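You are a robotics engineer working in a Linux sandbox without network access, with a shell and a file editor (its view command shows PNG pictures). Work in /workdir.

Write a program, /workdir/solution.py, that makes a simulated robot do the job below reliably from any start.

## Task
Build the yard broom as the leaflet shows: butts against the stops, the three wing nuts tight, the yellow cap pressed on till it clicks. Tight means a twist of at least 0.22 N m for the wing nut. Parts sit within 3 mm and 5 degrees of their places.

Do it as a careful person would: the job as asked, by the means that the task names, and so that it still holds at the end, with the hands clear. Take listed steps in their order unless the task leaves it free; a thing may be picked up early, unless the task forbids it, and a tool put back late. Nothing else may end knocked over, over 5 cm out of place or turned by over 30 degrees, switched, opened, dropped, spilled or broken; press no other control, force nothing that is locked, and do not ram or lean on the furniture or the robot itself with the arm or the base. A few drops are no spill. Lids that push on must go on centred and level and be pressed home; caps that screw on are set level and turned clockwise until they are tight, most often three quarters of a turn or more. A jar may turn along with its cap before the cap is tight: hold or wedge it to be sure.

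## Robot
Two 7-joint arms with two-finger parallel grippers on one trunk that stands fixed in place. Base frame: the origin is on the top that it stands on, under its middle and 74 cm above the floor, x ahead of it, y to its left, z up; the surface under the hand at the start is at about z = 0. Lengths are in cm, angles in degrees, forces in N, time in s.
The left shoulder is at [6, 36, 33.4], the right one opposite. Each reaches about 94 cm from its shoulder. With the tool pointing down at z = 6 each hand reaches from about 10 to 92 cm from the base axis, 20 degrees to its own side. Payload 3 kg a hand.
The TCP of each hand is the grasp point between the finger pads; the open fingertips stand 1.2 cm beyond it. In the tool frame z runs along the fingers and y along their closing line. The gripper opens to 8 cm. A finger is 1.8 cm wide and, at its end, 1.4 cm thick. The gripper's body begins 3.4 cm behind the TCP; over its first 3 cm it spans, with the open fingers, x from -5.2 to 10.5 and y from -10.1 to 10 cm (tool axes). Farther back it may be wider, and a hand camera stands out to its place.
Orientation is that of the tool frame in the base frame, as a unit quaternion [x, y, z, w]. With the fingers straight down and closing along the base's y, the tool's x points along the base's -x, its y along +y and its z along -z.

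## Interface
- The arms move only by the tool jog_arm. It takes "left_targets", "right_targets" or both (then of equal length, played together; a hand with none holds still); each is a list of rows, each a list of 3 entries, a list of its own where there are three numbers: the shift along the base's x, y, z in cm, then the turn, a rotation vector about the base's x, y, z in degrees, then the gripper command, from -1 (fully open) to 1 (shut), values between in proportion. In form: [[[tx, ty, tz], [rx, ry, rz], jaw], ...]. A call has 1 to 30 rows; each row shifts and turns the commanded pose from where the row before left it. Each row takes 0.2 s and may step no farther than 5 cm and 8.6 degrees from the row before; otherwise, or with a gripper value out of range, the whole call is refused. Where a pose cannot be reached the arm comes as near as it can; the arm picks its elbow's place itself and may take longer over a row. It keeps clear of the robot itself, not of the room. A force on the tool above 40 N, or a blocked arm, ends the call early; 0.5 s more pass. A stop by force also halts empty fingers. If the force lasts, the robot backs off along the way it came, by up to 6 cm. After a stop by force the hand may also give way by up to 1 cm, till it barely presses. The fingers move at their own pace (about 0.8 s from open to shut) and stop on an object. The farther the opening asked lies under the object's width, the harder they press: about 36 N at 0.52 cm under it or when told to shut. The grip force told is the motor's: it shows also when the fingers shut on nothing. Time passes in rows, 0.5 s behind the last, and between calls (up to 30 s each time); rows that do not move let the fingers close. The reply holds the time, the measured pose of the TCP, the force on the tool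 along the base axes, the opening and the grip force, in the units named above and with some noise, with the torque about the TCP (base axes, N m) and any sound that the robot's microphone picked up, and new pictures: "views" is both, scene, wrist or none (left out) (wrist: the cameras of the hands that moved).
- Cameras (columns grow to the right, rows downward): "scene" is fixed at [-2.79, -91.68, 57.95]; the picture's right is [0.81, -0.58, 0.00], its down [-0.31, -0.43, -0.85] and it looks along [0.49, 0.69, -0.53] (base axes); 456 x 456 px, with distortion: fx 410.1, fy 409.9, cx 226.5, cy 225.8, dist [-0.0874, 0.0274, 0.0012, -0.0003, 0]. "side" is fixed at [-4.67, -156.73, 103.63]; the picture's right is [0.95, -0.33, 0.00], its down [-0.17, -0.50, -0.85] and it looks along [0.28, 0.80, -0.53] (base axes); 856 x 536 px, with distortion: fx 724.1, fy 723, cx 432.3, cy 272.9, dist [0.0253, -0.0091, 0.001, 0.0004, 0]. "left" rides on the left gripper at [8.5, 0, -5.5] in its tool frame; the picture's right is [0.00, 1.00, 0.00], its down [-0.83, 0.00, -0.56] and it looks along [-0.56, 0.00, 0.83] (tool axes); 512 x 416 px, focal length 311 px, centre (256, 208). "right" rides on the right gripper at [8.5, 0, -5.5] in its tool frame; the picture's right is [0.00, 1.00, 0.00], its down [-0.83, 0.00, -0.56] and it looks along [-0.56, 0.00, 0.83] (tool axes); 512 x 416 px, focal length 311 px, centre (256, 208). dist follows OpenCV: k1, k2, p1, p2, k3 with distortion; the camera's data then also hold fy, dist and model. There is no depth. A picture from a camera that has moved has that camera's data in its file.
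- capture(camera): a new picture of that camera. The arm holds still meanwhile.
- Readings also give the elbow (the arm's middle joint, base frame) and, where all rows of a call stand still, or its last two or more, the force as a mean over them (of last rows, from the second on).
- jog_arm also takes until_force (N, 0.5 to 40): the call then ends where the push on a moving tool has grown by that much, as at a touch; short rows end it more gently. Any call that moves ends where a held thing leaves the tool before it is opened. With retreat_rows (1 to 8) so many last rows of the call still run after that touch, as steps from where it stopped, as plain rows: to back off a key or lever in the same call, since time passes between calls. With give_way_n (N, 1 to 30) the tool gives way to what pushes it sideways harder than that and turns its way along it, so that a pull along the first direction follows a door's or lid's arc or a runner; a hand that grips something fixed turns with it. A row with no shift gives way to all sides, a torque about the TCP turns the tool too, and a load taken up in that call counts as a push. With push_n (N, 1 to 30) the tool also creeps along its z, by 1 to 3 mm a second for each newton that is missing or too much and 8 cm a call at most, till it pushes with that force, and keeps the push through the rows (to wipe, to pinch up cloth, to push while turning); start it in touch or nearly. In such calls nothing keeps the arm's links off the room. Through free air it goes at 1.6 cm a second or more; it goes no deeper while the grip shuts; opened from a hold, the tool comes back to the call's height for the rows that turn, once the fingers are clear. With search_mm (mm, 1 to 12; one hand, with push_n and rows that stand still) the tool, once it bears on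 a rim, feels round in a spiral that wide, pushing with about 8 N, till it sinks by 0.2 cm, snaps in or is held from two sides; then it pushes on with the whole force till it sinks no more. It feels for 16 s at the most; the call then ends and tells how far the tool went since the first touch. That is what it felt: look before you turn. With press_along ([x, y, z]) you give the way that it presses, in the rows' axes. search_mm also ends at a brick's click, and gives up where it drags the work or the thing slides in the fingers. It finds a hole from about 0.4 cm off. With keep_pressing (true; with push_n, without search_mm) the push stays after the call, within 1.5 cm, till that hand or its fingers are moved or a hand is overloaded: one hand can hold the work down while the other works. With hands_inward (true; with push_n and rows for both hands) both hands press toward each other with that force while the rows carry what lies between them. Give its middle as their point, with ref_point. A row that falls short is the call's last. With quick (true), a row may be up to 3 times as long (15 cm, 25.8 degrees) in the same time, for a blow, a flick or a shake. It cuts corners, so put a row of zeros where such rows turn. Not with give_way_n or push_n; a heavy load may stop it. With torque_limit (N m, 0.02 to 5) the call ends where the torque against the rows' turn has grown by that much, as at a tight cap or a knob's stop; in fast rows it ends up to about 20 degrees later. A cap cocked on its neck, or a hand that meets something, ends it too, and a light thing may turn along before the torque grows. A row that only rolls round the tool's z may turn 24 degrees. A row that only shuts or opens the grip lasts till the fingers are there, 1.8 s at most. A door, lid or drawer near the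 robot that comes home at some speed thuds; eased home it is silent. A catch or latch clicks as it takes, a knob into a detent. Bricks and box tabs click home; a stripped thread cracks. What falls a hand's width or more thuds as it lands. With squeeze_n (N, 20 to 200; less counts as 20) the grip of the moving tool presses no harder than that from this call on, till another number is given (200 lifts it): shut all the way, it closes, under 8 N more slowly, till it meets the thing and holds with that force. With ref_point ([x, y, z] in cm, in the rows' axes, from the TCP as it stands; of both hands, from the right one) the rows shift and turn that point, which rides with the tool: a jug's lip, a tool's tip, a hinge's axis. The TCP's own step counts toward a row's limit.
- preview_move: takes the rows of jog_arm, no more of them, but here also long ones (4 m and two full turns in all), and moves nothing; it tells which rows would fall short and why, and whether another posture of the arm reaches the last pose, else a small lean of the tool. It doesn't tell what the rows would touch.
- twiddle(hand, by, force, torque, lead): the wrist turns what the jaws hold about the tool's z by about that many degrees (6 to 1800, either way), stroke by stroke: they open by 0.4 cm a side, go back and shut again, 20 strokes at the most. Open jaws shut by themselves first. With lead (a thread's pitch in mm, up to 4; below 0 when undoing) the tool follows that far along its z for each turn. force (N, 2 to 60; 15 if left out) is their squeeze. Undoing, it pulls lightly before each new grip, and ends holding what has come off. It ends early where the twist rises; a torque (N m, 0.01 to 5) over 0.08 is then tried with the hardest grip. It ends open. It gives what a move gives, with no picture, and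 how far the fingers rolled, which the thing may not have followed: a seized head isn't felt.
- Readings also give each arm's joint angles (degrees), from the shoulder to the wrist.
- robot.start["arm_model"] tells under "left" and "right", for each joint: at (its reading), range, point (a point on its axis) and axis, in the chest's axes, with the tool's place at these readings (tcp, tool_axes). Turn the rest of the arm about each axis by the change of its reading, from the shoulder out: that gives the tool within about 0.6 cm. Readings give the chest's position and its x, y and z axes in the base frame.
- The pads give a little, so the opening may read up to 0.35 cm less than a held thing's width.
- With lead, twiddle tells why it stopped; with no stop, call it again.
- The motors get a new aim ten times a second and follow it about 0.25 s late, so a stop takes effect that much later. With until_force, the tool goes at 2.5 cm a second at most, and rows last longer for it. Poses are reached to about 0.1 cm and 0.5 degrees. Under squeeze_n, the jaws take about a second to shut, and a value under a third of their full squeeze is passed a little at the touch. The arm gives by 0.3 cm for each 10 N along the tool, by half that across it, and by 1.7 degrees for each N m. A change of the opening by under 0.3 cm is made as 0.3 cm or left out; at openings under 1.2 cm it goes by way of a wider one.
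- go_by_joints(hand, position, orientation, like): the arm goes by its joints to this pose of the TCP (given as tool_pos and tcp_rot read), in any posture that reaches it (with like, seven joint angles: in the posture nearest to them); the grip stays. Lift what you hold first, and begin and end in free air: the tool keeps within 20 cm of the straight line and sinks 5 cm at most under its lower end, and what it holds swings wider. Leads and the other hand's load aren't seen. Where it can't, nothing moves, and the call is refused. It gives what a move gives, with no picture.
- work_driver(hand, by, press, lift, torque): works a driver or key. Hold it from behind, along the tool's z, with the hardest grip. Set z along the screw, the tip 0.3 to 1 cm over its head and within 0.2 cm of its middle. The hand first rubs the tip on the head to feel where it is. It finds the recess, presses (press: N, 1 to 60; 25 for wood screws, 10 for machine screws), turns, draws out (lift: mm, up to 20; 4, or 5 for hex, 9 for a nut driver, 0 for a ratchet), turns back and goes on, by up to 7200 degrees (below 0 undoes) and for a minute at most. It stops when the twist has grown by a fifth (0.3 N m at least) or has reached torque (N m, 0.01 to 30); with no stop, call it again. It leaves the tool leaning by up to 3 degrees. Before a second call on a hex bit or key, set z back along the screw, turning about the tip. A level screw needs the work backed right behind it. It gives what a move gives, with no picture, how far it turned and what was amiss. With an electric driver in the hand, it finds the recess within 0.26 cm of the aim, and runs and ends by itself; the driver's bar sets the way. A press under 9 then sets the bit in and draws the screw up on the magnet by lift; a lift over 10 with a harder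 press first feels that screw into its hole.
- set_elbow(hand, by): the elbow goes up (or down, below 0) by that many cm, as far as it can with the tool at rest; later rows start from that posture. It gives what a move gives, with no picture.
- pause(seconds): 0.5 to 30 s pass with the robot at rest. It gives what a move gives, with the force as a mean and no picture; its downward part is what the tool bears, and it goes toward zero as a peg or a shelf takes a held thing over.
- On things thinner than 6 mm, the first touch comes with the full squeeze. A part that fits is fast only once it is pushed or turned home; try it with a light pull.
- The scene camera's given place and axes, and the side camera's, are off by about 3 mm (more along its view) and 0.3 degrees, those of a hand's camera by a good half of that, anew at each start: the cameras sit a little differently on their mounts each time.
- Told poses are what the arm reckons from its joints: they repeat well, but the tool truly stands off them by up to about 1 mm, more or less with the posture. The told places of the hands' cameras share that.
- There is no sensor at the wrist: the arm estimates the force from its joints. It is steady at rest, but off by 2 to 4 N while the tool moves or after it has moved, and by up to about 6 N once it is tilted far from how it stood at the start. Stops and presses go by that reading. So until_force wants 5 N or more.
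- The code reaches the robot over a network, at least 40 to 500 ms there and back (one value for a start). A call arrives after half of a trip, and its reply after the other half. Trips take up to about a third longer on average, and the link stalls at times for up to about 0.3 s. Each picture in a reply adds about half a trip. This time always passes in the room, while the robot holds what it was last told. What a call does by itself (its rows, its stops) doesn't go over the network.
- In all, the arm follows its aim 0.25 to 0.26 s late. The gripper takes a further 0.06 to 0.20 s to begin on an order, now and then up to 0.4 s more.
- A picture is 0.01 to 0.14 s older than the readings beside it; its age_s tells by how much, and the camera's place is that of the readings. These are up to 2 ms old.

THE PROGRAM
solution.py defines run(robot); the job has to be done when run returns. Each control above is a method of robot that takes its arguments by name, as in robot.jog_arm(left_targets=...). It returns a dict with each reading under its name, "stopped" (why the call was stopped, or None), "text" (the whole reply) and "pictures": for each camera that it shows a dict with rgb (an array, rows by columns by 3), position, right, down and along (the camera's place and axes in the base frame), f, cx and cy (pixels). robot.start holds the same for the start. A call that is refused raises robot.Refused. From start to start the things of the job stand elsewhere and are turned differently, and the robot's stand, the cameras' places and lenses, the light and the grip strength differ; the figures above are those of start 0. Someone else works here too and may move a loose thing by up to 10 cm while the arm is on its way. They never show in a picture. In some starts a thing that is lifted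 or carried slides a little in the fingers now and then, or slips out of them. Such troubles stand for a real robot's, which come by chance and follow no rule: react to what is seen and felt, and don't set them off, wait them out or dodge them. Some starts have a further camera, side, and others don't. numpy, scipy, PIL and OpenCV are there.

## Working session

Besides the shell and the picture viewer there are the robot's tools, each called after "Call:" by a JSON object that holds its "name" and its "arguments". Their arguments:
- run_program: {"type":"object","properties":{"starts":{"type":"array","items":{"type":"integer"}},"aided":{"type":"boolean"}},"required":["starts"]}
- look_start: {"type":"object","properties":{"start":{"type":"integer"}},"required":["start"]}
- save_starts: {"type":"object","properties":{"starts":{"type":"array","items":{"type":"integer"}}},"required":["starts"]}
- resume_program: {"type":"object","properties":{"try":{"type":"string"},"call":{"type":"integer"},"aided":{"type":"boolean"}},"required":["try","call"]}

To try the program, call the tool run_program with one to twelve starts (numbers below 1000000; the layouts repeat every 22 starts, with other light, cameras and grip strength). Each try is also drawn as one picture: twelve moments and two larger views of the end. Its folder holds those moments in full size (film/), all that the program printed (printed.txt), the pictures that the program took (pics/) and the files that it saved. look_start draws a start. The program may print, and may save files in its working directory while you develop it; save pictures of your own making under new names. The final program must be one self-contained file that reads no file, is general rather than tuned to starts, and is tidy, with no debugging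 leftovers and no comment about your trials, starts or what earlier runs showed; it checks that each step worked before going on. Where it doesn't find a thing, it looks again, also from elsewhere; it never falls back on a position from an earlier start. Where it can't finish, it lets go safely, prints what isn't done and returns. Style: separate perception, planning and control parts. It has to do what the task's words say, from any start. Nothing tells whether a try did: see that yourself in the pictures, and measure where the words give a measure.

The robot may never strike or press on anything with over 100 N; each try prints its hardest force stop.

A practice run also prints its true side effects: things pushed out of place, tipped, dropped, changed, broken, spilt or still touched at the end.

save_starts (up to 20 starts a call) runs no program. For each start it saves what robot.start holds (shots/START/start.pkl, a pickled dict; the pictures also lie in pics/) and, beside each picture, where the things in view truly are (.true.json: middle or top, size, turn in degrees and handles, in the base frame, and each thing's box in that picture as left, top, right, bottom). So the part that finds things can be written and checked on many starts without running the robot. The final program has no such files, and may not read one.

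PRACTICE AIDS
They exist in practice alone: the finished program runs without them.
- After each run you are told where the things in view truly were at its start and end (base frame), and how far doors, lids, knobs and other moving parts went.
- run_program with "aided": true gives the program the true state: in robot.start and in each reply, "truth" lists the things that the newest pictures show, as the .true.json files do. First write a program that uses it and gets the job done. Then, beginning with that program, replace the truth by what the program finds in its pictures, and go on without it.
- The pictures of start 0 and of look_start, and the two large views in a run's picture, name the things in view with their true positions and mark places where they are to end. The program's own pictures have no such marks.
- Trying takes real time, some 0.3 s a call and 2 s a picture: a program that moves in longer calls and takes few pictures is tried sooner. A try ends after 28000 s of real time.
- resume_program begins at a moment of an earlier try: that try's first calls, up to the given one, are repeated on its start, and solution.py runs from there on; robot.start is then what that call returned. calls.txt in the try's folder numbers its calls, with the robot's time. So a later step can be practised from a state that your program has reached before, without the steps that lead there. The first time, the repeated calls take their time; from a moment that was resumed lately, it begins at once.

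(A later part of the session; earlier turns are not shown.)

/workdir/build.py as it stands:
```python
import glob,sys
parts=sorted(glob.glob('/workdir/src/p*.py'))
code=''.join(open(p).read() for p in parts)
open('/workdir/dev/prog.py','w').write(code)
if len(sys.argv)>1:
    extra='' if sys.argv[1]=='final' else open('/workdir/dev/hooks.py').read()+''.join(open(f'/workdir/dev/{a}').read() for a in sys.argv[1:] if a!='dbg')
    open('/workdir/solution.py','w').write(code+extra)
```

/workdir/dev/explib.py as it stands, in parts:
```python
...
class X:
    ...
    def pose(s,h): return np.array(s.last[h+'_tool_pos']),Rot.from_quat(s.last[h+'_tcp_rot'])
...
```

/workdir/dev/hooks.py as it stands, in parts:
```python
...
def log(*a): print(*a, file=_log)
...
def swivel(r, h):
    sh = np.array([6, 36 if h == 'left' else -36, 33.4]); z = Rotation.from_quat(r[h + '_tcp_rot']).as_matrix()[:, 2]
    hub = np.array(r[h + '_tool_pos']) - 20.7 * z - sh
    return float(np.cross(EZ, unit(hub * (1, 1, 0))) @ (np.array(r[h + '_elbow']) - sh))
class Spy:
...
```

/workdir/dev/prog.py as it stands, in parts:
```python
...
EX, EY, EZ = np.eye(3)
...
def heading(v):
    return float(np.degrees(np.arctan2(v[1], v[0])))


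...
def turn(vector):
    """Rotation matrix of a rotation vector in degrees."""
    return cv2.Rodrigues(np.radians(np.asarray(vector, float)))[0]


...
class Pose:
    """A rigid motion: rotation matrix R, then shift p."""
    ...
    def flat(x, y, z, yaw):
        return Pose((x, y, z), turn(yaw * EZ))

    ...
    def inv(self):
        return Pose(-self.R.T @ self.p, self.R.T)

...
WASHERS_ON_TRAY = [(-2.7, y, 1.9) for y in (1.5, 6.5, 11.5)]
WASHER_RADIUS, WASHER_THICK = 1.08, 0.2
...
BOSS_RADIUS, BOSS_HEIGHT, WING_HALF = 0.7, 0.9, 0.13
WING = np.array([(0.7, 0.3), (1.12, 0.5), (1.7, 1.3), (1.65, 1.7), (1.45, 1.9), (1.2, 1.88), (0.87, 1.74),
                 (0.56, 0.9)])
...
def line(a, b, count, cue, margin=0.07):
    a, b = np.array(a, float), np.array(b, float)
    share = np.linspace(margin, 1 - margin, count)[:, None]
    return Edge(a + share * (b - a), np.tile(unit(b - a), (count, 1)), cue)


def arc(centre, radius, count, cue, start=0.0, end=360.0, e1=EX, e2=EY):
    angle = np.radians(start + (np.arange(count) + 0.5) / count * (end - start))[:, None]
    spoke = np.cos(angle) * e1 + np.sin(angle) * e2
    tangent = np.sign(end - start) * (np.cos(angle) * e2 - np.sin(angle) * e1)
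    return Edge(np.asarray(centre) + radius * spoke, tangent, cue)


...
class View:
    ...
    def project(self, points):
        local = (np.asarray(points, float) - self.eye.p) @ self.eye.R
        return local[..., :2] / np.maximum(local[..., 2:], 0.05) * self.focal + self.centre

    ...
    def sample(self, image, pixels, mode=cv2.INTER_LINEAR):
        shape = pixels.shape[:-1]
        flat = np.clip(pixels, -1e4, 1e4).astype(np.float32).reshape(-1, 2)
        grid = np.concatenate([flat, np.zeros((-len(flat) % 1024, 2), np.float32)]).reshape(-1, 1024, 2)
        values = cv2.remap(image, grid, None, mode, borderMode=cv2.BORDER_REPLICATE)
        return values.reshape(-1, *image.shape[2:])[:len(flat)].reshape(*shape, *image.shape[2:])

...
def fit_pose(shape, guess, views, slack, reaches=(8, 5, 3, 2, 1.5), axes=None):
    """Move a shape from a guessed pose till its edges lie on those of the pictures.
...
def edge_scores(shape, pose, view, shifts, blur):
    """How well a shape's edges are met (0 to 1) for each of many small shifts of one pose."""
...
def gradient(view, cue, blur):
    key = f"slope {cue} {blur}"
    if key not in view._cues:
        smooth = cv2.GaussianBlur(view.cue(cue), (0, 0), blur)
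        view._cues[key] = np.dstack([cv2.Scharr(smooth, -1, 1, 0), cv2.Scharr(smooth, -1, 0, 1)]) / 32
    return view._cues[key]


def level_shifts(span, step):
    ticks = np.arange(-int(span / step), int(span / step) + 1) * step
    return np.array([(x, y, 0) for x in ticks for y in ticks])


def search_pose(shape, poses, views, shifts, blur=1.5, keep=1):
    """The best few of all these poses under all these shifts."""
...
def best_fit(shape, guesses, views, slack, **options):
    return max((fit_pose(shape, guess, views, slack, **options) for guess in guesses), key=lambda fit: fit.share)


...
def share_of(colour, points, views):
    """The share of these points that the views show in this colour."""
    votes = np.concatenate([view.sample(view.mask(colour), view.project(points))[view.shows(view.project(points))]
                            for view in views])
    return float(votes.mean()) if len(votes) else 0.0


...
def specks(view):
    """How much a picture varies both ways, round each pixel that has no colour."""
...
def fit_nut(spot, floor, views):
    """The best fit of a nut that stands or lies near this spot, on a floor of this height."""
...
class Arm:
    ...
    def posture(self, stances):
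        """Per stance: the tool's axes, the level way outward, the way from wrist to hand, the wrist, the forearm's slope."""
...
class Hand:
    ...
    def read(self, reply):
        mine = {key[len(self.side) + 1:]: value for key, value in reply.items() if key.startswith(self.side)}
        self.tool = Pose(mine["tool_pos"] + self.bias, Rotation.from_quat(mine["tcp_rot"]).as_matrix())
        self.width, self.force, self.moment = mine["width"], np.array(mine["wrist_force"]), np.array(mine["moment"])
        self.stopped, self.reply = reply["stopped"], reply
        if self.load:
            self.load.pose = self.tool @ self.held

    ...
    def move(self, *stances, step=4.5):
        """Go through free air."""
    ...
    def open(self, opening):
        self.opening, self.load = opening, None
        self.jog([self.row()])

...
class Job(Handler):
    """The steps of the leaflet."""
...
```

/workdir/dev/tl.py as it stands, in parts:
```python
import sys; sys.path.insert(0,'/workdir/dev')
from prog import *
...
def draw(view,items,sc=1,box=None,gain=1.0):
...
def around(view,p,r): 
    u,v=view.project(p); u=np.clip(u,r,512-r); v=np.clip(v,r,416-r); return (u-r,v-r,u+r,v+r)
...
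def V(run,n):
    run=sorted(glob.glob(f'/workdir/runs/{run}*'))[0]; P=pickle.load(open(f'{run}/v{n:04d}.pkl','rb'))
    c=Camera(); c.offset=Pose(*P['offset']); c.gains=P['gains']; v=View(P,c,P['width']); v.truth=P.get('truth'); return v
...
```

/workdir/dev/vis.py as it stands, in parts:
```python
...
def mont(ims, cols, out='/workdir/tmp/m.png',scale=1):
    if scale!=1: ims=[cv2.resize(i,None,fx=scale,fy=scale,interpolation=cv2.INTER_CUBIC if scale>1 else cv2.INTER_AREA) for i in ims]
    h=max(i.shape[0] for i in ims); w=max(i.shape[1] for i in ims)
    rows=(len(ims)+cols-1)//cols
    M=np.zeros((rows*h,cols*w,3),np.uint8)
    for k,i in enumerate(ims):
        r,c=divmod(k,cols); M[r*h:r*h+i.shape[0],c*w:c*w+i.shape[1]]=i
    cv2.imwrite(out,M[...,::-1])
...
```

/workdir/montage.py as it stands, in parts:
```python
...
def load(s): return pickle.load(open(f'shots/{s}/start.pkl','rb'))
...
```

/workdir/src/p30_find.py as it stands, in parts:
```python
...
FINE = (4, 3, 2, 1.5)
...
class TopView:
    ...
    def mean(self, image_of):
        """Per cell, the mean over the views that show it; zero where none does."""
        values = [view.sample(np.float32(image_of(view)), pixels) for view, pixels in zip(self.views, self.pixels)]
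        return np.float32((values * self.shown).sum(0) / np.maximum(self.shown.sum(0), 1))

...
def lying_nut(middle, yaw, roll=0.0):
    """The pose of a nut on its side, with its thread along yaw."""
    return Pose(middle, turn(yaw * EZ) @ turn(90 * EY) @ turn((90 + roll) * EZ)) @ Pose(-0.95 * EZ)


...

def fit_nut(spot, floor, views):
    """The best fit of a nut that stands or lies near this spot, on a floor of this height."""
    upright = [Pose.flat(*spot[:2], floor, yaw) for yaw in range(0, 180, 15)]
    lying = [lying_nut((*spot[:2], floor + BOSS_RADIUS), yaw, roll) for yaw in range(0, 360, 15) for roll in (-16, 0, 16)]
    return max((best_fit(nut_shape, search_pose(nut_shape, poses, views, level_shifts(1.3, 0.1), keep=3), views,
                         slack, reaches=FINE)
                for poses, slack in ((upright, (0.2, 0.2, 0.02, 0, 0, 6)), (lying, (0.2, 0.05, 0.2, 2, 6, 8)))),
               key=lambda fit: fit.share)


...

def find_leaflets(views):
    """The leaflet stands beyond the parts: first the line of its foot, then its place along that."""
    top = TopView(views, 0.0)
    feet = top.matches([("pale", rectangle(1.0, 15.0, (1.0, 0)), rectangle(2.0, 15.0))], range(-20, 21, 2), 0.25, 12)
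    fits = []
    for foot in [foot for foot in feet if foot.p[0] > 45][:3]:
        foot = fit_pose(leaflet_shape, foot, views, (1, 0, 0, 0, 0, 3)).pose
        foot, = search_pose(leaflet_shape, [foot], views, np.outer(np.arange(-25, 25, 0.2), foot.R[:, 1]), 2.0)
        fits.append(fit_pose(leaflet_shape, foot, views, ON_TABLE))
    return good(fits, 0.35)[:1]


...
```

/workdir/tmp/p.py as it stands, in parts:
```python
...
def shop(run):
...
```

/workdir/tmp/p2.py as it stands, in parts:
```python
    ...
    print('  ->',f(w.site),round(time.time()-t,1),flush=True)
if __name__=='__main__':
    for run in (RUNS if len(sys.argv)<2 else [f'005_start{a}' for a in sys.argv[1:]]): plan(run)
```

```bash
cd /workdir
tail -32 runs/024_start12/log.txt | cut -c1-250; echo; grep -vE "^  #" runs/024_start15/log.txt | cut -c1-150 | head -60; grep -E "^  #" runs/024_start15/log.txt | tail -8 | cut -c1-260
```

```text
  #26 53.6 R17 [ 26.5  -60.39  41.9 ] [-49.9  -0.    0. ] F[-1.1  0.   0.7] Mz0.07 w8.0 e-8   
  #28 66.1 L20 [ 11.85 -10.21   8.91] [-20.1 -19.7   0.3] F[ 0.7  0.4 -0.3] Mz-0.14 w8.0 e-5   
  #29 67.1 L1 [ 11.9  -10.21   8.91] [-20.1 -19.7   0.1] F[ 0.9  0.3 -0.1] Mz-0.13 w8.0 e-5 {'views': 'wrist'}  
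speck [ 1.12 -8.17  1.  ] ('(-0.18,-6.87,0.00 y45.0 t0.0,0.0)', 0.0, 5)
  #31 72.0 L20 [35.57 31.89 10.62] [-10.4  -1.1  -0.4] F[ 1.1 -0.6  0.5] Mz0.02 w8.0 e7  stopped in row 14 (left hand): the arm was blocked (forearm on something outside); the commanded pose is now the measured one {'the left forearm leant on somethi
Traceback (most recent call last):
  File "solution.py", line 2047, in run
    try: job.take_stock(); print('ok')
         ~~~~~~~~~~~~~~^^
  File "solution.py", line 1833, in take_stock
    for pose in itertools.islice(self.sightings(kind, views, []) if kind is not WASHER else (), count):
                ~~~~~~~~~~~~~~~~^^^^^^^^^^^^^^^^^^^^^^^^^^^^^^^^^^^^^^^^^^^^^^^^^^^^^^^^^^^^^^^^^^^^^^
  File "solution.py", line 1665, in sightings
    view = self.look_closely(spot)
  File "solution.py", line 1650, in look_closely
    return self.look_down(spot[:2] + shift, height)
           ~~~~~~~~~~~~~~^^^^^^^^^^^^^^^^^^^^^^^^^^
  File "solution.py", line 1640, in look_down
    self.bring(hand, stance)
    ~~~~~~~~~~^^^^^^^^^^^^^^
  File "solution.py", line 1618, in bring
    self.park(self.other(hand))
    ~~~~~~~~~^^^^^^^^^^^^^^^^^^
  File "solution.py", line 1615, in park
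    self.travel(hand, stance)
    ~~~~~~~~~~~^^^^^^^^^^^^^^
  File "solution.py", line 1608, in travel
    hand.move(*route, step=3.5 if hand.load else 4.8)
    ~~~~~~~~~^^^^^^^^^^^^^^^^^^^^^^^^^^^^^^^^^^^^^^^^
  File "solution.py", line 1528, in move
    raise Trouble(f"the {self.side} arm was held up: {self.stopped or 'out of reach'}")
<run_path>.Trouble: the left arm was held up: stopped in row 14 (left hand): the arm was blocked (forearm on something outside); the commanded pose is now the measured one

speck [44.05 28.63  1.  ] ('(43.31,27.72,0.70 y139.7 t-0.4,89.1)', 0.63, 60)
speck [52.45  7.33  1.  ] ('(52.55,7.61,0.81 y-2.6 t0.0,0.0)', 0.71, 94)
speck [52.45  3.13  1.  ] ('(52.41,3.14,0.81 y-2.1 t0.0,0.0)', 0.79, 94)
speck [43.15 -6.17  1.  ] ('(43.38,-7.19,0.72 y73.0 t13.9,76.1)', 0.45, 60)
speck [60.85 25.93  1.  ] ('(61.44,26.37,0.81 y87.6 t0.0,0.0)', 0.51, 94)
speck [1.75 6.13 1.  ] ('(1.70,5.28,-0.00 y-1.4 t0.0,0.0)', 0.38, 99)
speck [  5.95 -27.17   1.  ] None
speck [ 6.25 27.73  1.  ] None
speck [44.19 28.56  1.  ] ('(43.34,27.71,0.66 y141.3 t14.2,75.7)', 0.63, 60)
speck [51.69  1.86  1.  ] ('(52.40,3.13,0.81 y-2.9 t0.0,0.0)', 0.73, 94)
speck [53.79  6.66  1.  ] ('(52.60,7.66,0.81 y-2.2 t0.0,0.0)', 0.68, 94)
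speck [73.89 31.56  1.  ] ('(72.58,31.19,0.00 y11.0 t0.0,0.0)', 0.46, 94)
speck [59.49 27.06  1.  ] ('(57.92,27.05,1.47 y17.0 t17.1,72.9)', 0.38, 60)
speck [58.29  2.46  1.  ] ('(56.96,1.35,0.81 y-2.9 t0.0,0.0)', 0.46, 94)
speck [52.59  9.06  1.  ] ('(52.57,7.70,0.81 y4.4 t0.0,0.0)', 0.51, 94)
speck [46.89 -2.34  1.  ] ('(45.56,-1.98,-0.00 y-3.4 t0.0,0.0)', 0.44, 94)
speck [52.89 23.16  1.  ] ('(53.44,22.93,1.47 y4.4 t15.7,74.3)', 0.48, 60)
speck [ 84.49 -22.17   1.  ] ('(83.38,-20.02,0.69 y-15.6 t15.5,74.5)', 0.12, 60)
speck [46.69 -6.57  1.  ] ('(45.63,-7.27,0.00 y109.5 t0.0,0.0)', 0.5, 94)
speck [78.99 36.93  1.  ] ('(79.59,37.63,0.00 y120.0 t0.0,0.0)', 0.0, 94)
speck [ 42.99 -11.69   1.  ] ('(41.15,-12.26,0.69 y56.9 t-19.8,70.2)', 0.58, 60)
speck [ 39.99 -11.69   1.  ] ('(40.89,-12.81,-0.00 y103.5 t0.0,0.0)', 0.57, 94)
speck [44.64 -5.39  1.  ] ('(43.79,-4.07,-0.00 y176.0 t0.0,0.0)', 0.44, 94)
speck [ 50.02 -12.59   1.  ] ('(50.52,-14.03,0.00 y107.3 t0.0,0.0)', 0.53, 94)
speck [64.72 29.71  1.  ] ('(65.81,28.37,0.00 y88.3 t0.0,0.0)', 0.4, 94)
speck [60.82 25.55  1.  ] ('(61.43,26.35,0.81 y87.6 t0.0,0.0)', 0.57, 94)
speck [52.42  4.55  1.  ] ('(52.40,3.15,0.81 y-3.4 t0.0,0.0)', 0.74, 94)
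speck [42.82 -6.55  1.  ] ('(43.10,-7.37,0.72 y76.5 t-16.2,73.8)', 0.4, 60)
speck [54.52 16.85  1.  ] ('(53.98,17.78,1.49 y-25.9 t19.6,70.4)', 0.37, 60)
speck [51.22 16.55  1.  ] ('(50.74,16.02,0.81 y87.4 t0.0,0.0)', 0.48, 94)
speck [56.32  5.75  1.  ] ('(56.78,5.54,0.81 y93.3 t0.0,0.0)', 0.4, 94)
speck [54.82 21.05  1.  ] ('(54.28,22.77,1.51 y-28.6 t18.6,71.4)', 0.37, 60)
speck [59.92  4.25  1.  ] ('(58.38,3.04,0.69 y164.9 t-16.1,73.9)', 0.33, 60)
speck [  6.   -27.27   1.  ] None
Traceback (most recent call last):
  File "solution.py", line 2047, in run
    try: job.take_stock(); print('ok')
         ~~~~~~~~~~~~~~^^
  File "solution.py", line 1837, in take_stock
    shop.parts.append(Thing(kind, self.search(kind, trays[0].p)))
                                  ~~~~~~~~~~~^^^^^^^^^^^^^^^^^^
  File "solution.py", line 1677, in search
    views.append(self.look_down(point, 36))
                 ~~~~~~~~~~~~~~^^^^^^^^^^^
  File "solution.py", line 1640, in look_down
    self.bring(hand, stance)
    ~~~~~~~~~~^^^^^^^^^^^^^^
  File "solution.py", line 1618, in bring
    self.park(self.other(hand))
    ~~~~~~~~~^^^^^^^^^^^^^^^^^^
  File "solution.py", line 1615, in park
    self.travel(hand, stance)
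    ~~~~~~~~~~~^^^^^^^^^^^^^^
  File "solution.py", line 1608, in travel
    hand.move(*route, step=3.5 if hand.load else 4.8)
    ~~~~~~~~~^^^^^^^^^^^^^^^^^^^^^^^^^^^^^^^^^^^^^^^^
  File "solution.py", line 1528, in move
    raise Trouble(f"the {self.side} arm was held up: {self.stopped or 'out of reach'}")
<run_path>.Trouble: the left arm was held up: stopped in row 13 (left hand): the arm was blocked (forearm on something outside); the commanded pose is
  #174 317.1 L1 [62.23  6.71  8.9 ] [ 10.1 -20.    0. ] F[ 0.5 -0.2 -0.4] Mz-0.28 w8.01 e10 {'views': 'wrist'}  
  #176 320.0 L6 [60.75 21.99  8.94] [ 10.1 -20.    0. ] F[ 0.7 -2.3  0.9] Mz-0.32 w8.01 e10   
  #177 320.9 L1 [60.75 21.98  8.95] [ 10.1 -20.    0. ] F[ 0.7 -2.1  0.5] Mz-0.32 w8.01 e10 {'views': 'wrist'}  
  #179 325.6 L15 [59.88 -1.9   8.97] [-89.7 -20.   -0.1] F[ 1.4 -1.3  2.3] Mz0.06 w8.01 e12   
  #180 326.6 L1 [59.87 -1.89  8.98] [-89.6 -20.   -0.1] F[ 1.3 -1.3  2.1] Mz0.05 w8.01 e12 {'views': 'wrist'}  
  #182 330.8 L12 [ 27.82 -24.53  27.94] [-109.7  -19.9    0.1] F[ 0.9 -1.4  0.9] Mz0.08 w8.01 e11   
  #183 331.7 L1 [ 27.86 -24.5   27.94] [-109.7  -19.9    0.1] F[ 0.9 -1.4  0.9] Mz0.08 w8.01 e11 {'views': 'wrist'}  
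  #185 337.0 L18 [33.57 15.77 36.63] [-36.6  -7.2   0.3] F[0.9 0.5 2.5] Mz-0.18 w8.01 e19  stopped in row 13 (left hand): the arm was blocked (forearm on something outside); the commanded pose is now the measured one {'the left forearm leant on something, up t
```

```bash
cd /workdir && for s in 17 18 21; do echo == $s; grep -E "^(speck|found)" runs/024_start$s/log.txt | cut -c1-110; done; python3 - <<'E'
import pickle
for s in (12,15):
    p,f=pickle.load(open(f'/workdir/runs/024_start{s}/shop.pkl','rb'))
    print([(n,q.round(1).tolist()) for n,q,R in p+f if n not in('bundle','washer')])
S=pickle.load(open('/workdir/shots/0/start.pkl','rb')); print(S['arm_model']['left'])
E
```

```text
== 17
speck [53.52 33.32  1.  ] ('(53.41,33.40,0.80 y22.9 t0.0,0.0)', 0.6, 94)
speck [54.42 28.82  1.  ] ('(54.08,28.94,0.80 y8.5 t0.0,0.0)', 0.89, 94)
speck [60.72 14.72  1.  ] ('(61.20,14.12,0.70 y-144.8 t1.0,89.0)', 0.77, 60)
speck [  6.12 -27.58   1.  ] None
speck [58.62 48.92  1.  ] ('(59.11,48.91,-0.00 y99.1 t0.0,0.0)', 0.63, 94)
speck [34.32 26.42  1.  ] ('(32.52,25.83,0.69 y77.8 t16.3,73.7)', 0.47, 60)
speck [30.72 25.82  1.  ] ('(31.98,26.70,-0.00 y30.1 t0.0,0.0)', 0.49, 94)
speck [ 6.12 44.42  1.  ] None
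speck [53.33 33.27  1.  ] ('(53.42,33.42,0.80 y8.1 t0.0,0.0)', 0.83, 94)
found wing nut (53.42,33.42,0.80 y8.1 t0.0,0.0)
== 18
speck [46.55 33.92  1.  ] ('(46.46,33.82,0.81 y0.4 t0.0,0.0)', 0.78, 94)
speck [58.25 35.12  1.  ] ('(57.87,35.86,0.70 y12.4 t-0.2,89.8)', 0.72, 60)
speck [52.55 35.72  1.  ] ('(53.46,36.32,0.81 y90.0 t0.0,0.0)', 0.47, 94)
speck [60.95 46.22  1.  ] ('(61.46,47.02,0.70 y-44.5 t0.1,89.8)', 0.67, 60)
speck [52.25 57.02  1.  ] ('(53.16,55.91,0.81 y90.5 t0.0,0.0)', 0.39, 94)
speck [22.85 19.22  1.  ] ('(21.55,17.86,0.00 y105.8 t0.0,0.0)', 0.19, 94)
speck [  6.05 -27.28   1.  ] None
speck [66.05 14.12  1.  ] ('(66.43,15.33,0.00 y92.3 t0.0,0.0)', 0.53, 94)
speck [60.81 46.18  1.  ] ('(61.42,47.06,0.72 y-44.8 t-16.7,73.3)', 0.57, 60)
speck [51.81 56.98  1.  ] ('(53.68,56.55,1.52 y-45.6 t18.3,71.7)', 0.35, 60)
speck [52.11 34.78  1.  ] ('(53.48,36.21,0.81 y90.3 t0.0,0.0)', 0.35, 94)
speck [46.41 32.38  1.  ] ('(46.47,33.78,0.81 y168.1 t0.0,0.0)', 0.6, 94)
speck [53.91 22.78  1.  ] ('(54.30,22.48,0.69 y-77.0 t17.9,72.1)', 0.37, 60)
speck [42.51 17.08  1.  ] ('(41.21,15.82,-0.00 y105.7 t0.0,0.0)', 0.5, 94)
speck [56.61 35.08  1.  ] ('(57.91,35.89,0.70 y12.3 t1.5,88.5)', 0.67, 60)
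speck [56.01 27.58  1.  ] ('(54.53,27.56,0.00 y-0.8 t0.0,0.0)', 0.4, 94)
speck [47.01 17.38  1.  ] ('(46.03,16.00,-0.00 y107.7 t0.0,0.0)', 0.51, 94)
speck [82.11 12.29  1.  ] ('(80.89,13.67,0.00 y58.8 t0.0,0.0)', 0.11, 99)
speck [38.01 17.99  1.  ] ('(36.99,16.69,0.00 y89.8 t0.0,0.0)', 0.54, 94)
speck [83.77  9.89  1.  ] ('(85.07,11.19,0.00 y120.0 t0.0,0.0)', 0.0, 23)
speck [82.87 61.79  1.  ] ('(83.96,60.37,0.70 y-104.2 t-15.4,74.6)', 0.15, 60)
speck [58.78 33.89  1.  ] ('(57.86,35.84,0.70 y12.3 t-1.0,88.9)', 0.67, 60)
speck [47.98 47.29  1.  ] ('(47.03,48.50,1.51 y-17.3 t18.6,71.4)', 0.37, 60)
speck [46.48 35.29  1.  ] ('(47.16,33.94,0.81 y7.7 t0.0,0.0)', 0.46, 94)
speck [52.2  16.99  1.  ] ('(51.04,15.91,-0.00 y115.6 t0.0,0.0)', 0.48, 94)
speck [20.4  15.94  1.  ] ('(21.69,15.11,0.00 y89.8 t0.0,0.0)', 0.69, 94)
found wing nut (21.69,15.11,0.00 y89.8 t0.0,0.0)
== 21
speck [47.53 24.64  1.  ] ('(47.38,24.56,0.00 y72.4 t0.0,0.0)', 0.76, 94)
speck [58.63 46.24  1.  ] ('(60.13,46.66,1.50 y-44.2 t22.0,68.0)', 0.4, 60)
speck [56.83 25.54  1.  ] ('(57.85,25.86,0.80 y83.5 t0.0,0.0)', 0.45, 94)
speck [40.03 36.64  1.  ] ('(39.42,37.33,0.71 y28.9 t0.5,89.5)', 0.83, 60)
speck [  6.13 -27.56   1.  ] None
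speck [ 5.83 27.04  1.  ] None
speck [52.93 29.14  1.  ] ('(53.47,29.18,1.51 y-73.1 t1.1,88.9)', 0.87, 60)
found clamp bar (57.34,35.88,2.38 y174.3 t0.0,0.0)
[('shell', [31.6, 6.5, -0.0]), ('clamp bar', [56.0, 4.5, 2.2]), ('handle', [11.4, -13.0, 1.2]), ('cover', [33.9, 35.4, 0.0]), ('grip', [5.9, -15.2, 0.0]), ('cap', [30.7, -19.3, -0.0]), ('wing nut', [44.4, -4.6, 0.7]), ('robot', [6.0, 36.0, 0.0]), ('robot', [6.0, -36.0, 0.0]), ('pole', [0.0, 0.0, 0.0]), ('wall', [87.5, 0.0, 0.0]), ('tray', [53.0, 4.6, -0.0]), ('leaflet', [66.4, -15.6, -0.0]), ('wall', [0.0, 52.7, 0.0]), ('other work', [-0.0, -62.0, -0.0])]
[('shell', [25.0, 13.4, 0.0]), ('clamp bar', [58.5, 14.8, 2.4]), ('handle', [13.0, -1.3, 1.2]), ('cover', [49.7, 48.6, 0.0]), ('grip', [44.7, -7.7, 0.0]), ('cap', [29.8, -7.3, 1.4]), ('wing nut', [52.6, 7.6, 0.8]), ('wing nut', [52.4, 3.1, 0.8]), ('robot', [6.0, 36.0, 0.0]), ('robot', [6.0, -36.0, 0.0]), ('pole', [0.0, 0.0, 0.0]), ('wall', [87.5, 0.0, 0.0]), ('tray', [55.5, 14.9, 0.0]), ('leaflet', [64.8, 8.7, 0.0]), ('wall', [0.0, 62.9, 0.0]), ('other work', [-0.0, -51.9, -0.0])]
{'at': [21.58, 11.19, 4.06, 110.67, -0.93, 58.15, 26.06], 'range': [[-164.0, 164.0], [-99.0, 99.0], [-164.0, 164.0], [6.0, 174.0], [-164.0, 164.0], [-33.0, 179.0], [-209.0, 119.0]], 'point': [[6.0, 36.0, 0.0], [6.0, 36.0, 0.0], [11.7, 33.74, 31.0], [18.99, 30.23, 29.41], [52.27, 14.11, 16.16], [52.27, 14.11, 16.16], [60.18, 10.25, 5.46]], 'axis': [[0.0, 0.0, -1.0], [0.3679, 0.9299, 0.0], [-0.1805, 0.0714, -0.981], [0.4315, 0.902, -0.0137], [-0.7633, 0.3732, 0.5274], [0.4393, 0.8984, 0.0001], [-0.0003, 0.0, 1.0]], 'slides': [False, False, False, False, False, False, False], 'tcp': [60.18, 10.25, -4.54], 'tool_axes': [[-1.0, 0.0, -0.0003], [0.0, 1.0, 0.0], [0.0003, 0.0, -1.0]]}
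```

```bash
cd /workdir && grep -E "^  #.* L[0-9]" runs/024_start15/log.txt | grep -v "L1 " | sed -E 's/F\[[^]]*\] Mz[^ ]* w[^ ]*//' | cut -c1-90 | head -70; grep -E "^  #.* L[0-9]" runs/024_start12/log.txt | grep -v "L1 " | sed -E 's/F\[[^]]*\] Mz[^ ]* w[^ ]*//' | cut -c1-330
```

```text
  #1 1.1 L2 [50.03 25.   35.97] [ 0.   0.2 -0.1]  e-0   
  #6 9.8 L4 [39.94 35.98 36.04] [ -0.1 -10.1   0.1]  e2   
  #12 21.2 L7 [60.03 13.46 36.04] [  0.1 -25.1   0.2]  e1   
  #14 25.1 L7 [31.92 13.44 36.  ] [  0.2 -29.8  -0.1]  e-2   
  #16 27.6 L4 [36.   29.46 36.09] [ -0.3 -30.4  11.6]  e-0   
  #18 30.6 L6 [62.01 29.47 35.92] [  0.  -24.7  11.9]  e-0   
  #23 46.9 L9 [50.18 28.59  8.99] [  0.  -20.3   0.2]  e0   
  #26 51.0 L7 [58.5   7.22  8.84] [ -0.  -19.8  -0.1]  e1   
  #29 54.3 L3 [58.54  3.    8.91] [  0.  -20.4   0.2]  e1   
  #32 59.9 L14 [37.47 41.42 42.03] [ 9.9  0.3 -0.1]  e6   
  #39 73.9 L11 [63.03 31.59  9.03] [ 69.8 -20.3  -0.2]  e-2   
  #42 78.9 L11 [37.32 41.45 41.9 ] [10.3  0.2 -0. ]  e6   
  #49 100.0 L10 [61.53 15.87 27.94] [ 10.1 -19.9   0.2]  e0   
  #52 103.7 L8 [50.06 29.54  8.93] [ 10.1 -20.    0. ]  e-1   
  #55 108.2 L9 [57.63  0.72  8.89] [ -9.9 -20.2  -0.1]  e2   
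  #58 111.6 L4 [59.76  5.5   8.96] [ -9.8 -20.1  -0.2]  e1   
  #61 119.1 L24 [67.98 30.38  9.23] [-170.3  -20.2    0.6]  e5   
  #64 123.0 L6 [53.45 28.03  8.78] [170.2 -19.7  -0.2]  e4   
  #67 127.2 L8 [52.17  3.36  8.95] [170.3 -19.6  -0.3]  e5   
  #70 130.9 L5 [47.21 11.99  8.9 ] [150.4 -20.2  -0.3]  e4   
  #73 139.6 L30 [37.41 41.34 41.92] [9.8 0.  0.3]  e-5   
  #80 153.4 L9 [61.55 27.96 27.85] [  9.6 -20.2  -0.3]  e3   
  #83 156.9 L7 [58.85 23.98  8.96] [  9.8 -19.9  -0. ]  e5   
  #86 161.1 L8 [61.43  3.88 27.96] [  9.7 -20.2   0.1]  e5   
  #89 165.6 L12 [37.43 41.44 41.87] [ 9.9 -0.  -0.1]  e-3   
  #101 196.1 L11 [71.48 19.5  27.94] [ 49.9 -20.2   0.4]  e3   
  #104 199.8 L8 [49.5  15.84 27.94] [ 10.  -19.7   0.1]  e0   
  #107 205.0 L15 [76.82 42.49  8.98] [110.  -20.   -0.2]  e1   
  #110 210.2 L13 [59.21 26.7  27.95] [ 29.9 -20.1   0.1]  e2   
  #113 213.9 L8 [59.93  1.33 27.93] [ -9.9 -20.2   0.1]  e6   
  #116 218.7 L13 [37.36 41.39 42.02] [ 9.8  0.3 -0.1]  e-4   
  #138 256.3 L12 [66.77 35.31  8.89] [ 70.  -20.1   0.4]  e4   
  #141 260.6 L8 [59.23 47.86 27.95] [ 29.8 -20.1  -0.4]  e2   
  #144 264.5 L8 [37.42 41.43 41.98] [9.9 0.4 0.1]  e-8   
  #151 276.6 L11 [62.97 31.18  8.94] [ 69.5 -20.3  -0.1]  e7   
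  #154 282.6 L13 [58.27  3.41  8.98] [-10.3 -20.1   0.1]  e10   
  #157 288.8 L14 [37.51 41.44 41.91] [10.   0.2 -0.2]  e-10   
  #164 303.1 L12 [60.53 17.72  8.87] [ 10.2 -20.3   0.4]  e10   
  #167 306.4 L3 [57.2  17.53  8.99] [ 10.1 -19.9  -0.1]  e10   
  #170 311.3 L11 [35.88 45.82 27.97] [ 10.1 -19.9  -0.1]  e-8   
  #173 316.1 L13 [62.18  6.66  8.92] [ 10.1 -20.1   0.1]  e10   
  #176 320.0 L6 [60.75 21.99  8.94] [ 10.1 -20.    0. ]  e10   
  #179 325.6 L15 [59.88 -1.9   8.97] [-89.7 -20.   -0.1]  e12   
  #182 330.8 L12 [ 27.82 -24.53  27.94] [-109.7  -19.9    0.1]  e11   
  #185 337.0 L18 [33.57 15.77 36.63] [-36.6  -7.2   0.3]  e19  stopped in row 13 (left han
  #1 1.7 L5 [49.96 25.02 35.98] [ 0.  -0.  -0.2]  e0   
  #6 9.3 L4 [40.   35.96 36.03] [ -0.1 -10.    0.2]  e3   
  #12 20.8 L9 [60.06  3.07 36.04] [  0.1 -24.8   0.2]  e1   
  #14 24.8 L7 [31.88  3.   35.92] [  0.2 -30.3  -0.2]  e-1   
  #16 27.5 L4 [36.05 19.02 36.05] [ -0.3 -30.   11.9]  e-1   
  #18 30.6 L6 [61.95 19.02 35.98] [  0.1 -25.3  12.2]  e-0   
  #21 44.1 L9 [37.99 36.01 42.02] [ 0.1 -0.  -0.1]  e5   
  #28 66.1 L20 [ 11.85 -10.21   8.91] [-20.1 -19.7   0.3]  e-5   
  #31 72.0 L20 [35.57 31.89 10.62] [-10.4  -1.1  -0.4]  e7  stopped in row 14 (left hand): the arm was blocked (forearm on something outside); the commanded pose is now the measured one {'the left forearm leant on something, up to 170 N': '', 'hardest press of base, trunk or arm so far': '82 N', 'stops so far': 1, 'stopped in ro
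```

```bash
cd /workdir && cat > tmp/n2.py <<'E'
import sys,re; sys.path.insert(0,'/workdir/dev')
from tl import *
import os
def specks_of(run):
    n=None; out=[]
    for l in open(f'/workdir/runs/{run}/log.txt'):
        m=re.match(r'  #(\d+) .*views',l)
        if m: n=int(m.group(1))
        m=re.match(r'speck \[(.*?)\] \(\'\((.*?),(.*?),(.*?) y.*\', ([\d.]+), ',l)
        if m: out.append((n,np.array(m.group(1).split(),float),float(m.group(4)),float(m.group(5))))
    return out
if __name__=='__main__':
  ims=[]
  for run in sys.argv[1:]:
    for n,spot,z,share in specks_of(run):
        if 0.55<share<0.77:
            v=V(run,n); floor=0.8 if z>0.75 else 0
            fit=fit_nut(spot,floor,[v])
            im=draw(v,[(nut_shape,fit.pose)],2,around(v,fit.pose(0.8*EZ),45),1.2).copy(); cv2.putText(im,f"{run.split('start')[1]} {n} {fit.share:.2f}",(3,15),0,0.5,(255,255,0),1); ims.append(im)
  mont(ims,9)
E
python3 tmp/n2.py 024_start{15,17,18,21} 023_start{4,5,6,11}
```

```text
(no output)
```

View /workdir/tmp/m.png

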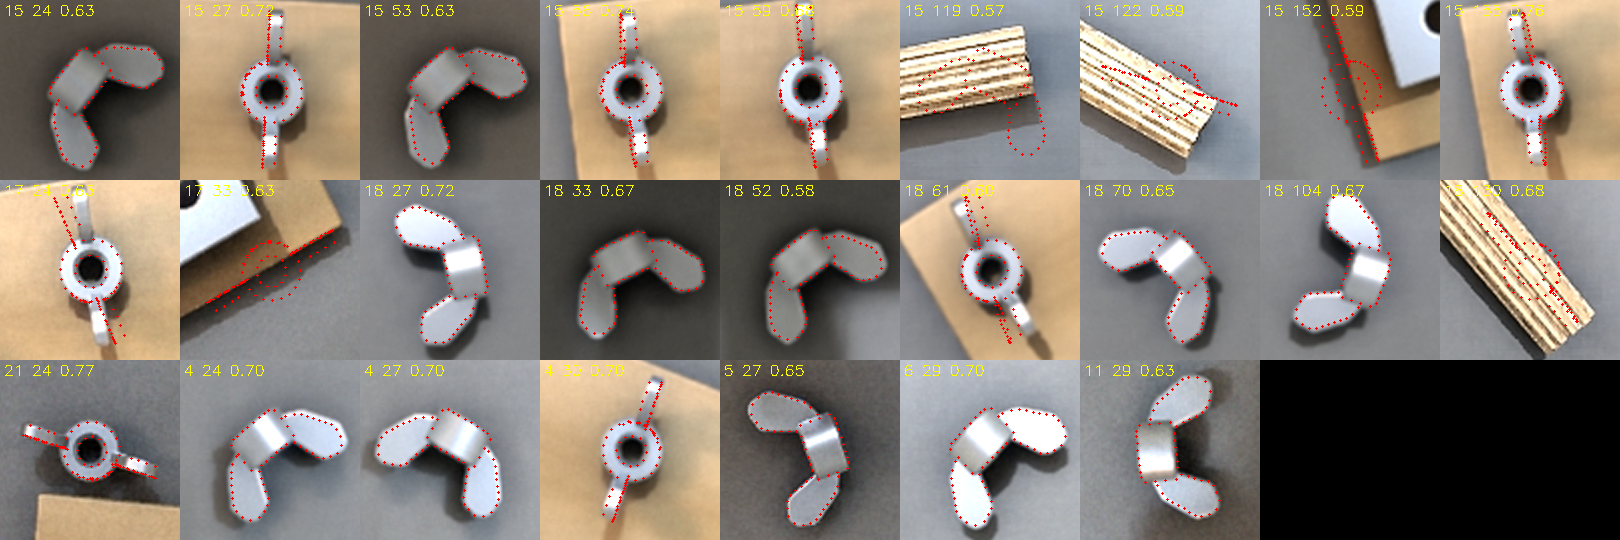

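```bash
cd /workdir && cat > tmp/n3.py <<'E'
import sys,re; sys.path.insert(0,'/workdir/dev'); sys.path.insert(0,'/workdir/tmp')
from tl import *
from n2 import specks_of
import os
out=[]
for d in sorted(glob.glob('/workdir/runs/02[234]_start*')):
    run=os.path.basename(d)
    if not os.path.exists(d+'/log.txt'): continue
    for n,spot,z,share in specks_of(run):
        v=V(run,n); floor=0.8 if z>0.75 else 0
        fit=fit_nut(spot,floor,[v]); out.append((run,n,spot,floor,fit.pose.p,fit.pose.R,fit.share))
pickle.dump(out,open('/workdir/tmp/specks.pkl','wb')); print(len(out))
E
time python3 tmp/n3.py
cat > tmp/n4.py <<'E'
import sys,re; sys.path.insert(0,'/workdir/dev')
from tl import *
S=pickle.load(open('/workdir/tmp/specks.pkl','rb'))
acc=0;cnt=0
xs=np.arange(-2.4,2.4,0.008); zs=np.arange(-0.4,2.4,0.008)
G=np.stack(np.meshgrid(xs,[0.13],zs),-1)[0].transpose(1,0,2)
for run,n,spot,floor,p,R,share in S:
    if share>0.74 and abs(R[2,2])<0.3 and abs(R[2,0])<0.05:
        v=V(run,n); pose=Pose(p,R)
        if pose.inv()(v.eye.p)[1]<0: pose=pose@Pose(R=turn(180*EZ))
        g=np.linalg.norm(v.sample(gradient(v,'light',0.7),v.project(pose(G))),axis=-1); acc=acc+np.minimum(g/np.percentile(g,93),1); cnt+=1
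acc=(acc+acc[:,::-1])/2/cnt; im=np.dstack([np.uint8(acc*255)]*3).copy()
for x,z in WING: cv2.circle(im,(int((x+2.4)/.008),int((z+.4)/.008)),2,(255,0,0),-1)
for x in np.arange(-2,2.1,.5): cv2.line(im,(int((x+2.4)/.008),0),(int((x+2.4)/.008),8),(0,255,0))
for z in np.arange(0,2.1,.5): cv2.line(im,(0,int((z+.4)/.008)),(8,int((z+.4)/.008)),(0,255,0))
print(cnt); mont([cv2.resize(im,None,fx=2,fy=2)],1)
# ridge along rays from wing centre
c=np.array([1.15,1.15])
for a in range(-120,200,15):
    r=np.arange(0.2,1.1,0.005); P=c+np.outer(r,[np.cos(np.radians(a)),np.sin(np.radians(a))])
    val=ndimage.map_coordinates(acc,[(P[:,1]+.4)/.008,(P[:,0]+2.4)/.008],order=1); val=ndimage.gaussian_filter1d(val,5)
    print(a,P[np.argmax(val)].round(2),round(val.max(),2),end='; ')
E
python3 tmp/n4.py
```

```text
133
29
-120 [0.74 0.44] 0.66; -105 [0.95 0.4 ] 0.98; -90 [1.15 0.5 ] 0.97; -75 [1.28 0.65] 0.97; -60 [1.37 0.77] 0.96; -45 [1.43 0.87] 0.96; -30 [1.49 0.95] 0.95; -15 [1.55 1.04] 0.95; 0 [1.62 1.15] 0.94; 15 [1.7 1.3] 0.94; 30 [1.7  1.47] 0.93; 45 [1.66 1.66] 0.95; 60 [1.55 1.85] 0.9; 75 [1.36 1.92] 0.9; 90 [1.15 1.88] 0.92; 105 [0.97 1.81] 0.95; 120 [0.85 1.66] 0.98; 135 [0.79 1.51] 0.99; 150 [0.74 1.39] 0.99; 165 [0.69 1.27] 0.99; 180 [0.64 1.15] 0.99; 195 [0.58 1.  ] 0.99; 
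real	1m26.805s
user	1m26.507s
sys	0m0.186s
```

View /workdir/tmp/m.png

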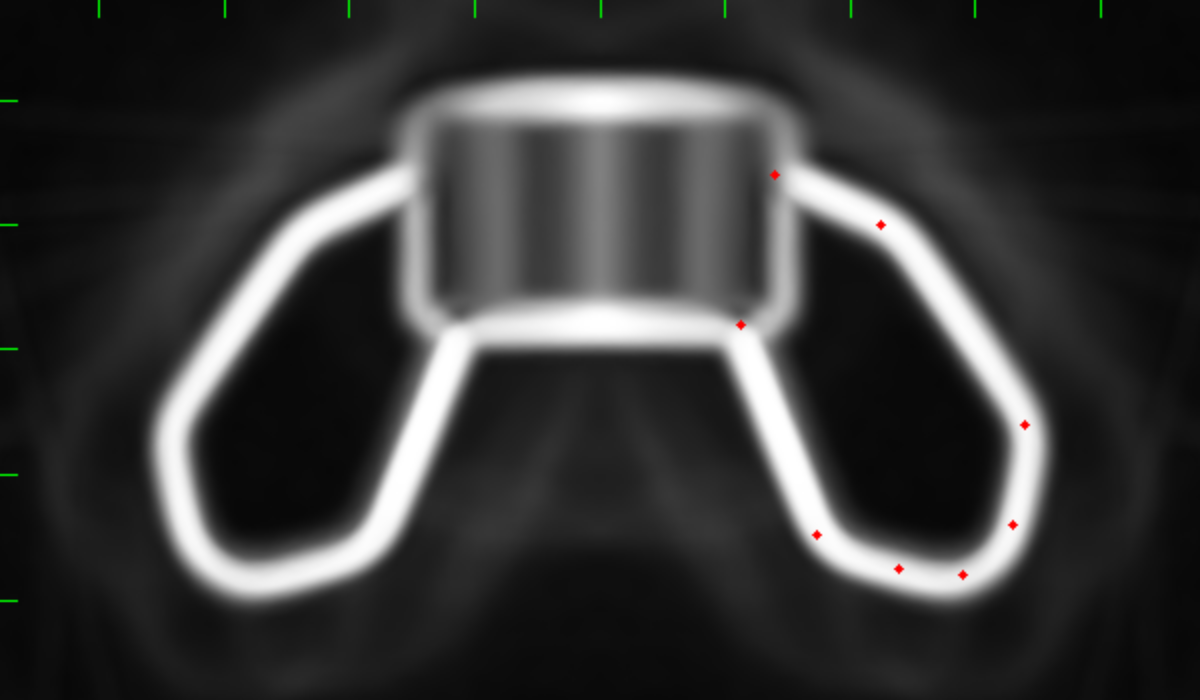

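```bash
cd /workdir && cat > tmp/n5.py <<'E'
import sys,re; sys.path.insert(0,'/workdir/dev')
from tl import *
S=pickle.load(open('/workdir/tmp/specks.pkl','rb'))
rows=[]
core=np.array([(s*x,0,z) for s in(1,-1) for x,z in((0.5,0.85),(0.9,0.8),(1.1,1.1),(1.3,1.4),(1.3,1.7))]+[(0,.5,.85),(0,-.5,.85)])
for run,n,spot,floor,p,R,share in S:
    v=V(run,n); pose=Pose(p,R)
    rows.append((round(float(edge_scores(nut_shape,pose,v,[(0,0,0)],1.5)[0]),2),round(share,2),round(share_of('plain',pose(core),[v]),2),run.split('start')[1],n,'U' if R[2,2]>.7 else 'L'))
for r in sorted(rows)[45:]: print(*r,end=' | ')
E
python3 tmp/n5.py
```

```text
0.22 0.44 0.42 18 67 U | 0.22 0.5 0.08 15 180 U | 0.23 0.33 0.75 18 64 L | 0.24 0.43 0.67 18 113 L | 0.24 0.59 0.08 15 152 U | 0.25 0.42 0.67 15 84 L | 0.26 0.38 0.67 15 165 L | 0.29 0.48 1.0 11 62 L | 0.29 0.53 0.25 18 88 U | 0.29 0.68 0.0 18 130 U | 0.31 0.44 0.5 18 116 U | 0.33 0.63 0.42 17 24 U | 0.34 0.6 0.33 18 61 U | 0.35 0.63 0.33 17 33 U | 0.41 0.7 1.0 4 30 U | 0.43 0.88 1.0 9 30 U | 0.44 0.72 1.0 15 27 U | 0.44 0.76 1.0 15 30 U | 0.44 0.78 1.0 6 24 U | 0.44 0.8 1.0 10 24 U | 0.44 0.8 1.0 18 24 U | 0.44 0.83 1.0 17 45 U | 0.45 0.76 1.0 7 24 U | 0.47 0.76 1.0 11 24 U | 0.48 0.79 1.0 0 24 U | 0.49 0.53 0.67 15 71 U | 0.49 0.82 0.92 2 30 U | 0.51 0.81 1.0 9 24 U | 0.51 0.83 1.0 20 27 U | 0.52 0.89 1.0 17 27 U | 0.53 0.8 1.0 5 24 U | 0.54 0.74 1.0 15 56 U | 0.54 0.85 1.0 14 30 U | 0.57 0.76 1.0 15 155 U | 0.57 0.79 0.92 11 59 U | 0.58 0.68 1.0 15 59 U | 0.58 0.87 1.0 9 27 U | 0.59 0.77 1.0 21 24 U | 0.6 0.75 1.0 13 27 L | 0.6 0.79 0.92 1 27 U | 0.63 0.63 1.0 15 53 L | 0.69 0.65 1.0 18 70 L | 0.71 0.7 1.0 4 24 L | 0.71 0.82 1.0 3 32 L | 0.73 0.58 1.0 18 52 L | 0.76 0.67 1.0 18 33 L | 0.76 0.72 1.0 16 27 L | 0.76 0.8 1.0 7 27 L | 0.76 0.83 1.0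 19 24 L | 0.76 0.85 1.0 11 34 L | 0.76 0.88 1.0 19 27 L | 0.77 0.63 1.0 15 24 L | 0.77 0.82 1.0 2 36 L | 0.78 0.82 1.0 13 30 L | 0.79 0.75 1.0 1 24 L | 0.8 0.65 1.0 5 27 L | 0.8 0.67 1.0 18 104 L | 0.8 0.73 1.0 14 27 L | 0.8 0.77 1.0 11 67 L | 0.8 0.78 1.0 1 30 L | 0.8 0.8 1.0 14 24 L | 0.8 0.83 1.0 21 33 L | 0.81 0.63 1.0 11 29 L | 0.81 0.7 1.0 4 27 L | 0.81 0.7 1.0 6 29 L | 0.81 0.85 1.0 10 40 L | 0.81 0.87 1.0 6 32 L | 0.81 0.95 1.0 8 24 L | 0.82 0.72 1.0 18 27 L | 0.82 0.77 1.0 3 29 L | 0.82 0.83 1.0 8 27 L | 0.82 0.85 1.0 7 30 L | 0.83 0.77 1.0 10 27 L | 0.83 0.83 1.0 0 29 L | 0.83 0.85 1.0 16 30 L | 0.83 0.92 1.0 13 24 L | 0.84 0.72 1.0 12 24 L | 0.84 0.77 1.0 17 30 L | 0.84 0.8 1.0 20 24 L | 0.85 0.75 1.0 16 24 L | 0.85 0.82 1.0 20 30 L | 0.85 0.87 1.0 21 38 L | 0.85 0.9 1.0 0 34 L | 0.86 0.75 1.0 19 30 L | 0.86 0.95 1.0 2 33 L | 0.87 0.83 1.0 3 35 L | 0.88 0.87 1.0 5 30 L | 0.89 0.88 1.0 8 30 L | 
```

```bash
cd /workdir && python3 - <<'E'
import re
p='src/p30_find.py'; s=open(p).read()
old=s[s.index('def fit_nut('):s.index('def find_leaflets(')]
new='''def likeness(shape, fit, core, views):
    """A fit of a metal part, its share weighed by how well the edges' directions agree and its core is grey."""
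    agreement = np.mean([edge_scores(shape, fit.pose, view, [(0, 0, 0)], 1.5)[0] for view in views])
    return fit._replace(share=(fit.share + agreement) / 2 * share_of("plain", fit.pose(core), views))


def fit_nut(spot, floor, views):
    """The best fit of a nut that stands or lies near this spot, on a floor of this height."""
    upright = [Pose.flat(*spot[:2], floor, yaw) for yaw in range(0, 180, 6)]
    lying = [lying_nut((*spot[:2], floor + BOSS_RADIUS), yaw, roll) for yaw in range(0, 360, 15) for roll in (-16, 0, 16)]
    core = [(side * x, y, z) for side in (1, -1) for x, y, z in
            ((0.35, 0.35, 0.85), (0.35, -0.35, 0.85), (0.9, 0, 0.8), (1.1, 0, 1.1), (1.3, 0, 1.4), (1.3, 0, 1.7))]
    return max((likeness(nut_shape, fit_pose(nut_shape, guess, views, slack, FINE), core, views)
                for poses, slack in ((upright, (0.2, 0.2, 0.02, 0, 0, 6)), (lying, (0.2, 0.05, 0.2, 2, 6, 8)))
                for guess in search_pose(nut_shape, poses, views, level_shifts(1.4, 0.1), keep=4)),
               key=lambda fit: fit.share)


def fit_washer(spot, floor, views):
    """The best fit of a washer near this spot, on a floor of this height or on a rest of the tray."""
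    poses = [Pose((*spot[:2], z)) for z in (floor + WASHER_THICK, WASHERS_ON_TRAY[0][2])]
    fit = best_fit(washer_shape, search_pose(washer_shape, poses, views, level_shifts(1.4, 0.1)), views,
                   (0.3, 0.3, 0.02, 0, 0, 0), reaches=FINE)
    return likeness(washer_shape, fit, arc((0, 0, 0), 0.75, 12, "").points, views)


'''
s=s.replace(old,new); open(p,'w').write(s)
E
python3 build.py
cat > tmp/n6.py <<'E'
import sys,re; sys.path.insert(0,'/workdir/dev')
from tl import *
S=pickle.load(open('/workdir/tmp/specks.pkl','rb'))
rows=[]
for run,n,spot,floor,p,R,share in S:
    v=V(run,n); fit=fit_nut(spot,floor,[v]); w=fit_washer(spot,floor,[v])
    rows.append((round(fit.share,2),run.split('start')[1],n,'U' if fit.pose.R[2,2]>.7 else 'L',round(w.share,2)))
rows.sort()
for r in rows:
    if .25<r[0]<.66: print(*r,end=' | ')
print(); print(sorted(r[4] for r in rows)[-12:])
E
(python3 tmp/n6.py > tmp/n6.txt 2>&1 &)
cat > dev/e7.py <<'E'
def run(robot):
    job = Job(Spy(robot)); h = job.hands[0]
    def J(t): log(t, h.reply['left_joint angles'], h.reply['left_elbow'], 'e%.1f' % swivel(h.reply, 'left'))
    job.hands[1].move(np.array([30, -55, 40, -40, 0, 0.]))
    def loop():
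        for s in ([60, 30, 30, 0, 0, 0], [50, -10, 25, -60, -20, 0], [25, -10, 30, -90, -20, 0], [37, 36, 40, 0, 0, 0]):
            h.move(np.array(s, float)); J('move')
    loop()
    h.read(h.robot.set_elbow(hand='left', by=10)); J('set_elbow'); log(h.reply['text'][:200])
    loop()
    for k in range(3):
        q = np.array(h.reply['left_joint angles']); st = h.stance
        hd = heading(h.arm.posture(st)[1][0]); like = [-hd, q[1], 0, q[3], 0, q[5], st[3] - hd]
        try:
            h.read(h.robot.go_by_joints(hand='left', position=[float(x) for x in h.tool.p], orientation=[float(x) for x in Rotation.from_matrix(h.tool.R).as_quat()], like=[float(x) for x in like])); J('gbj'); log(h.reply['text'][:200])
        except h.robot.Refused as e: log('refused', e)
        h.move(np.array([[50, -10, 25, -60, -20, 0], [36, 20, 12, 0, 0, 0], [70, 30, 12, 0, 0, 0]][k], float)); J('move')
    print('ok')
E
python3 build.py e7.py
```

```text
(no output)
```

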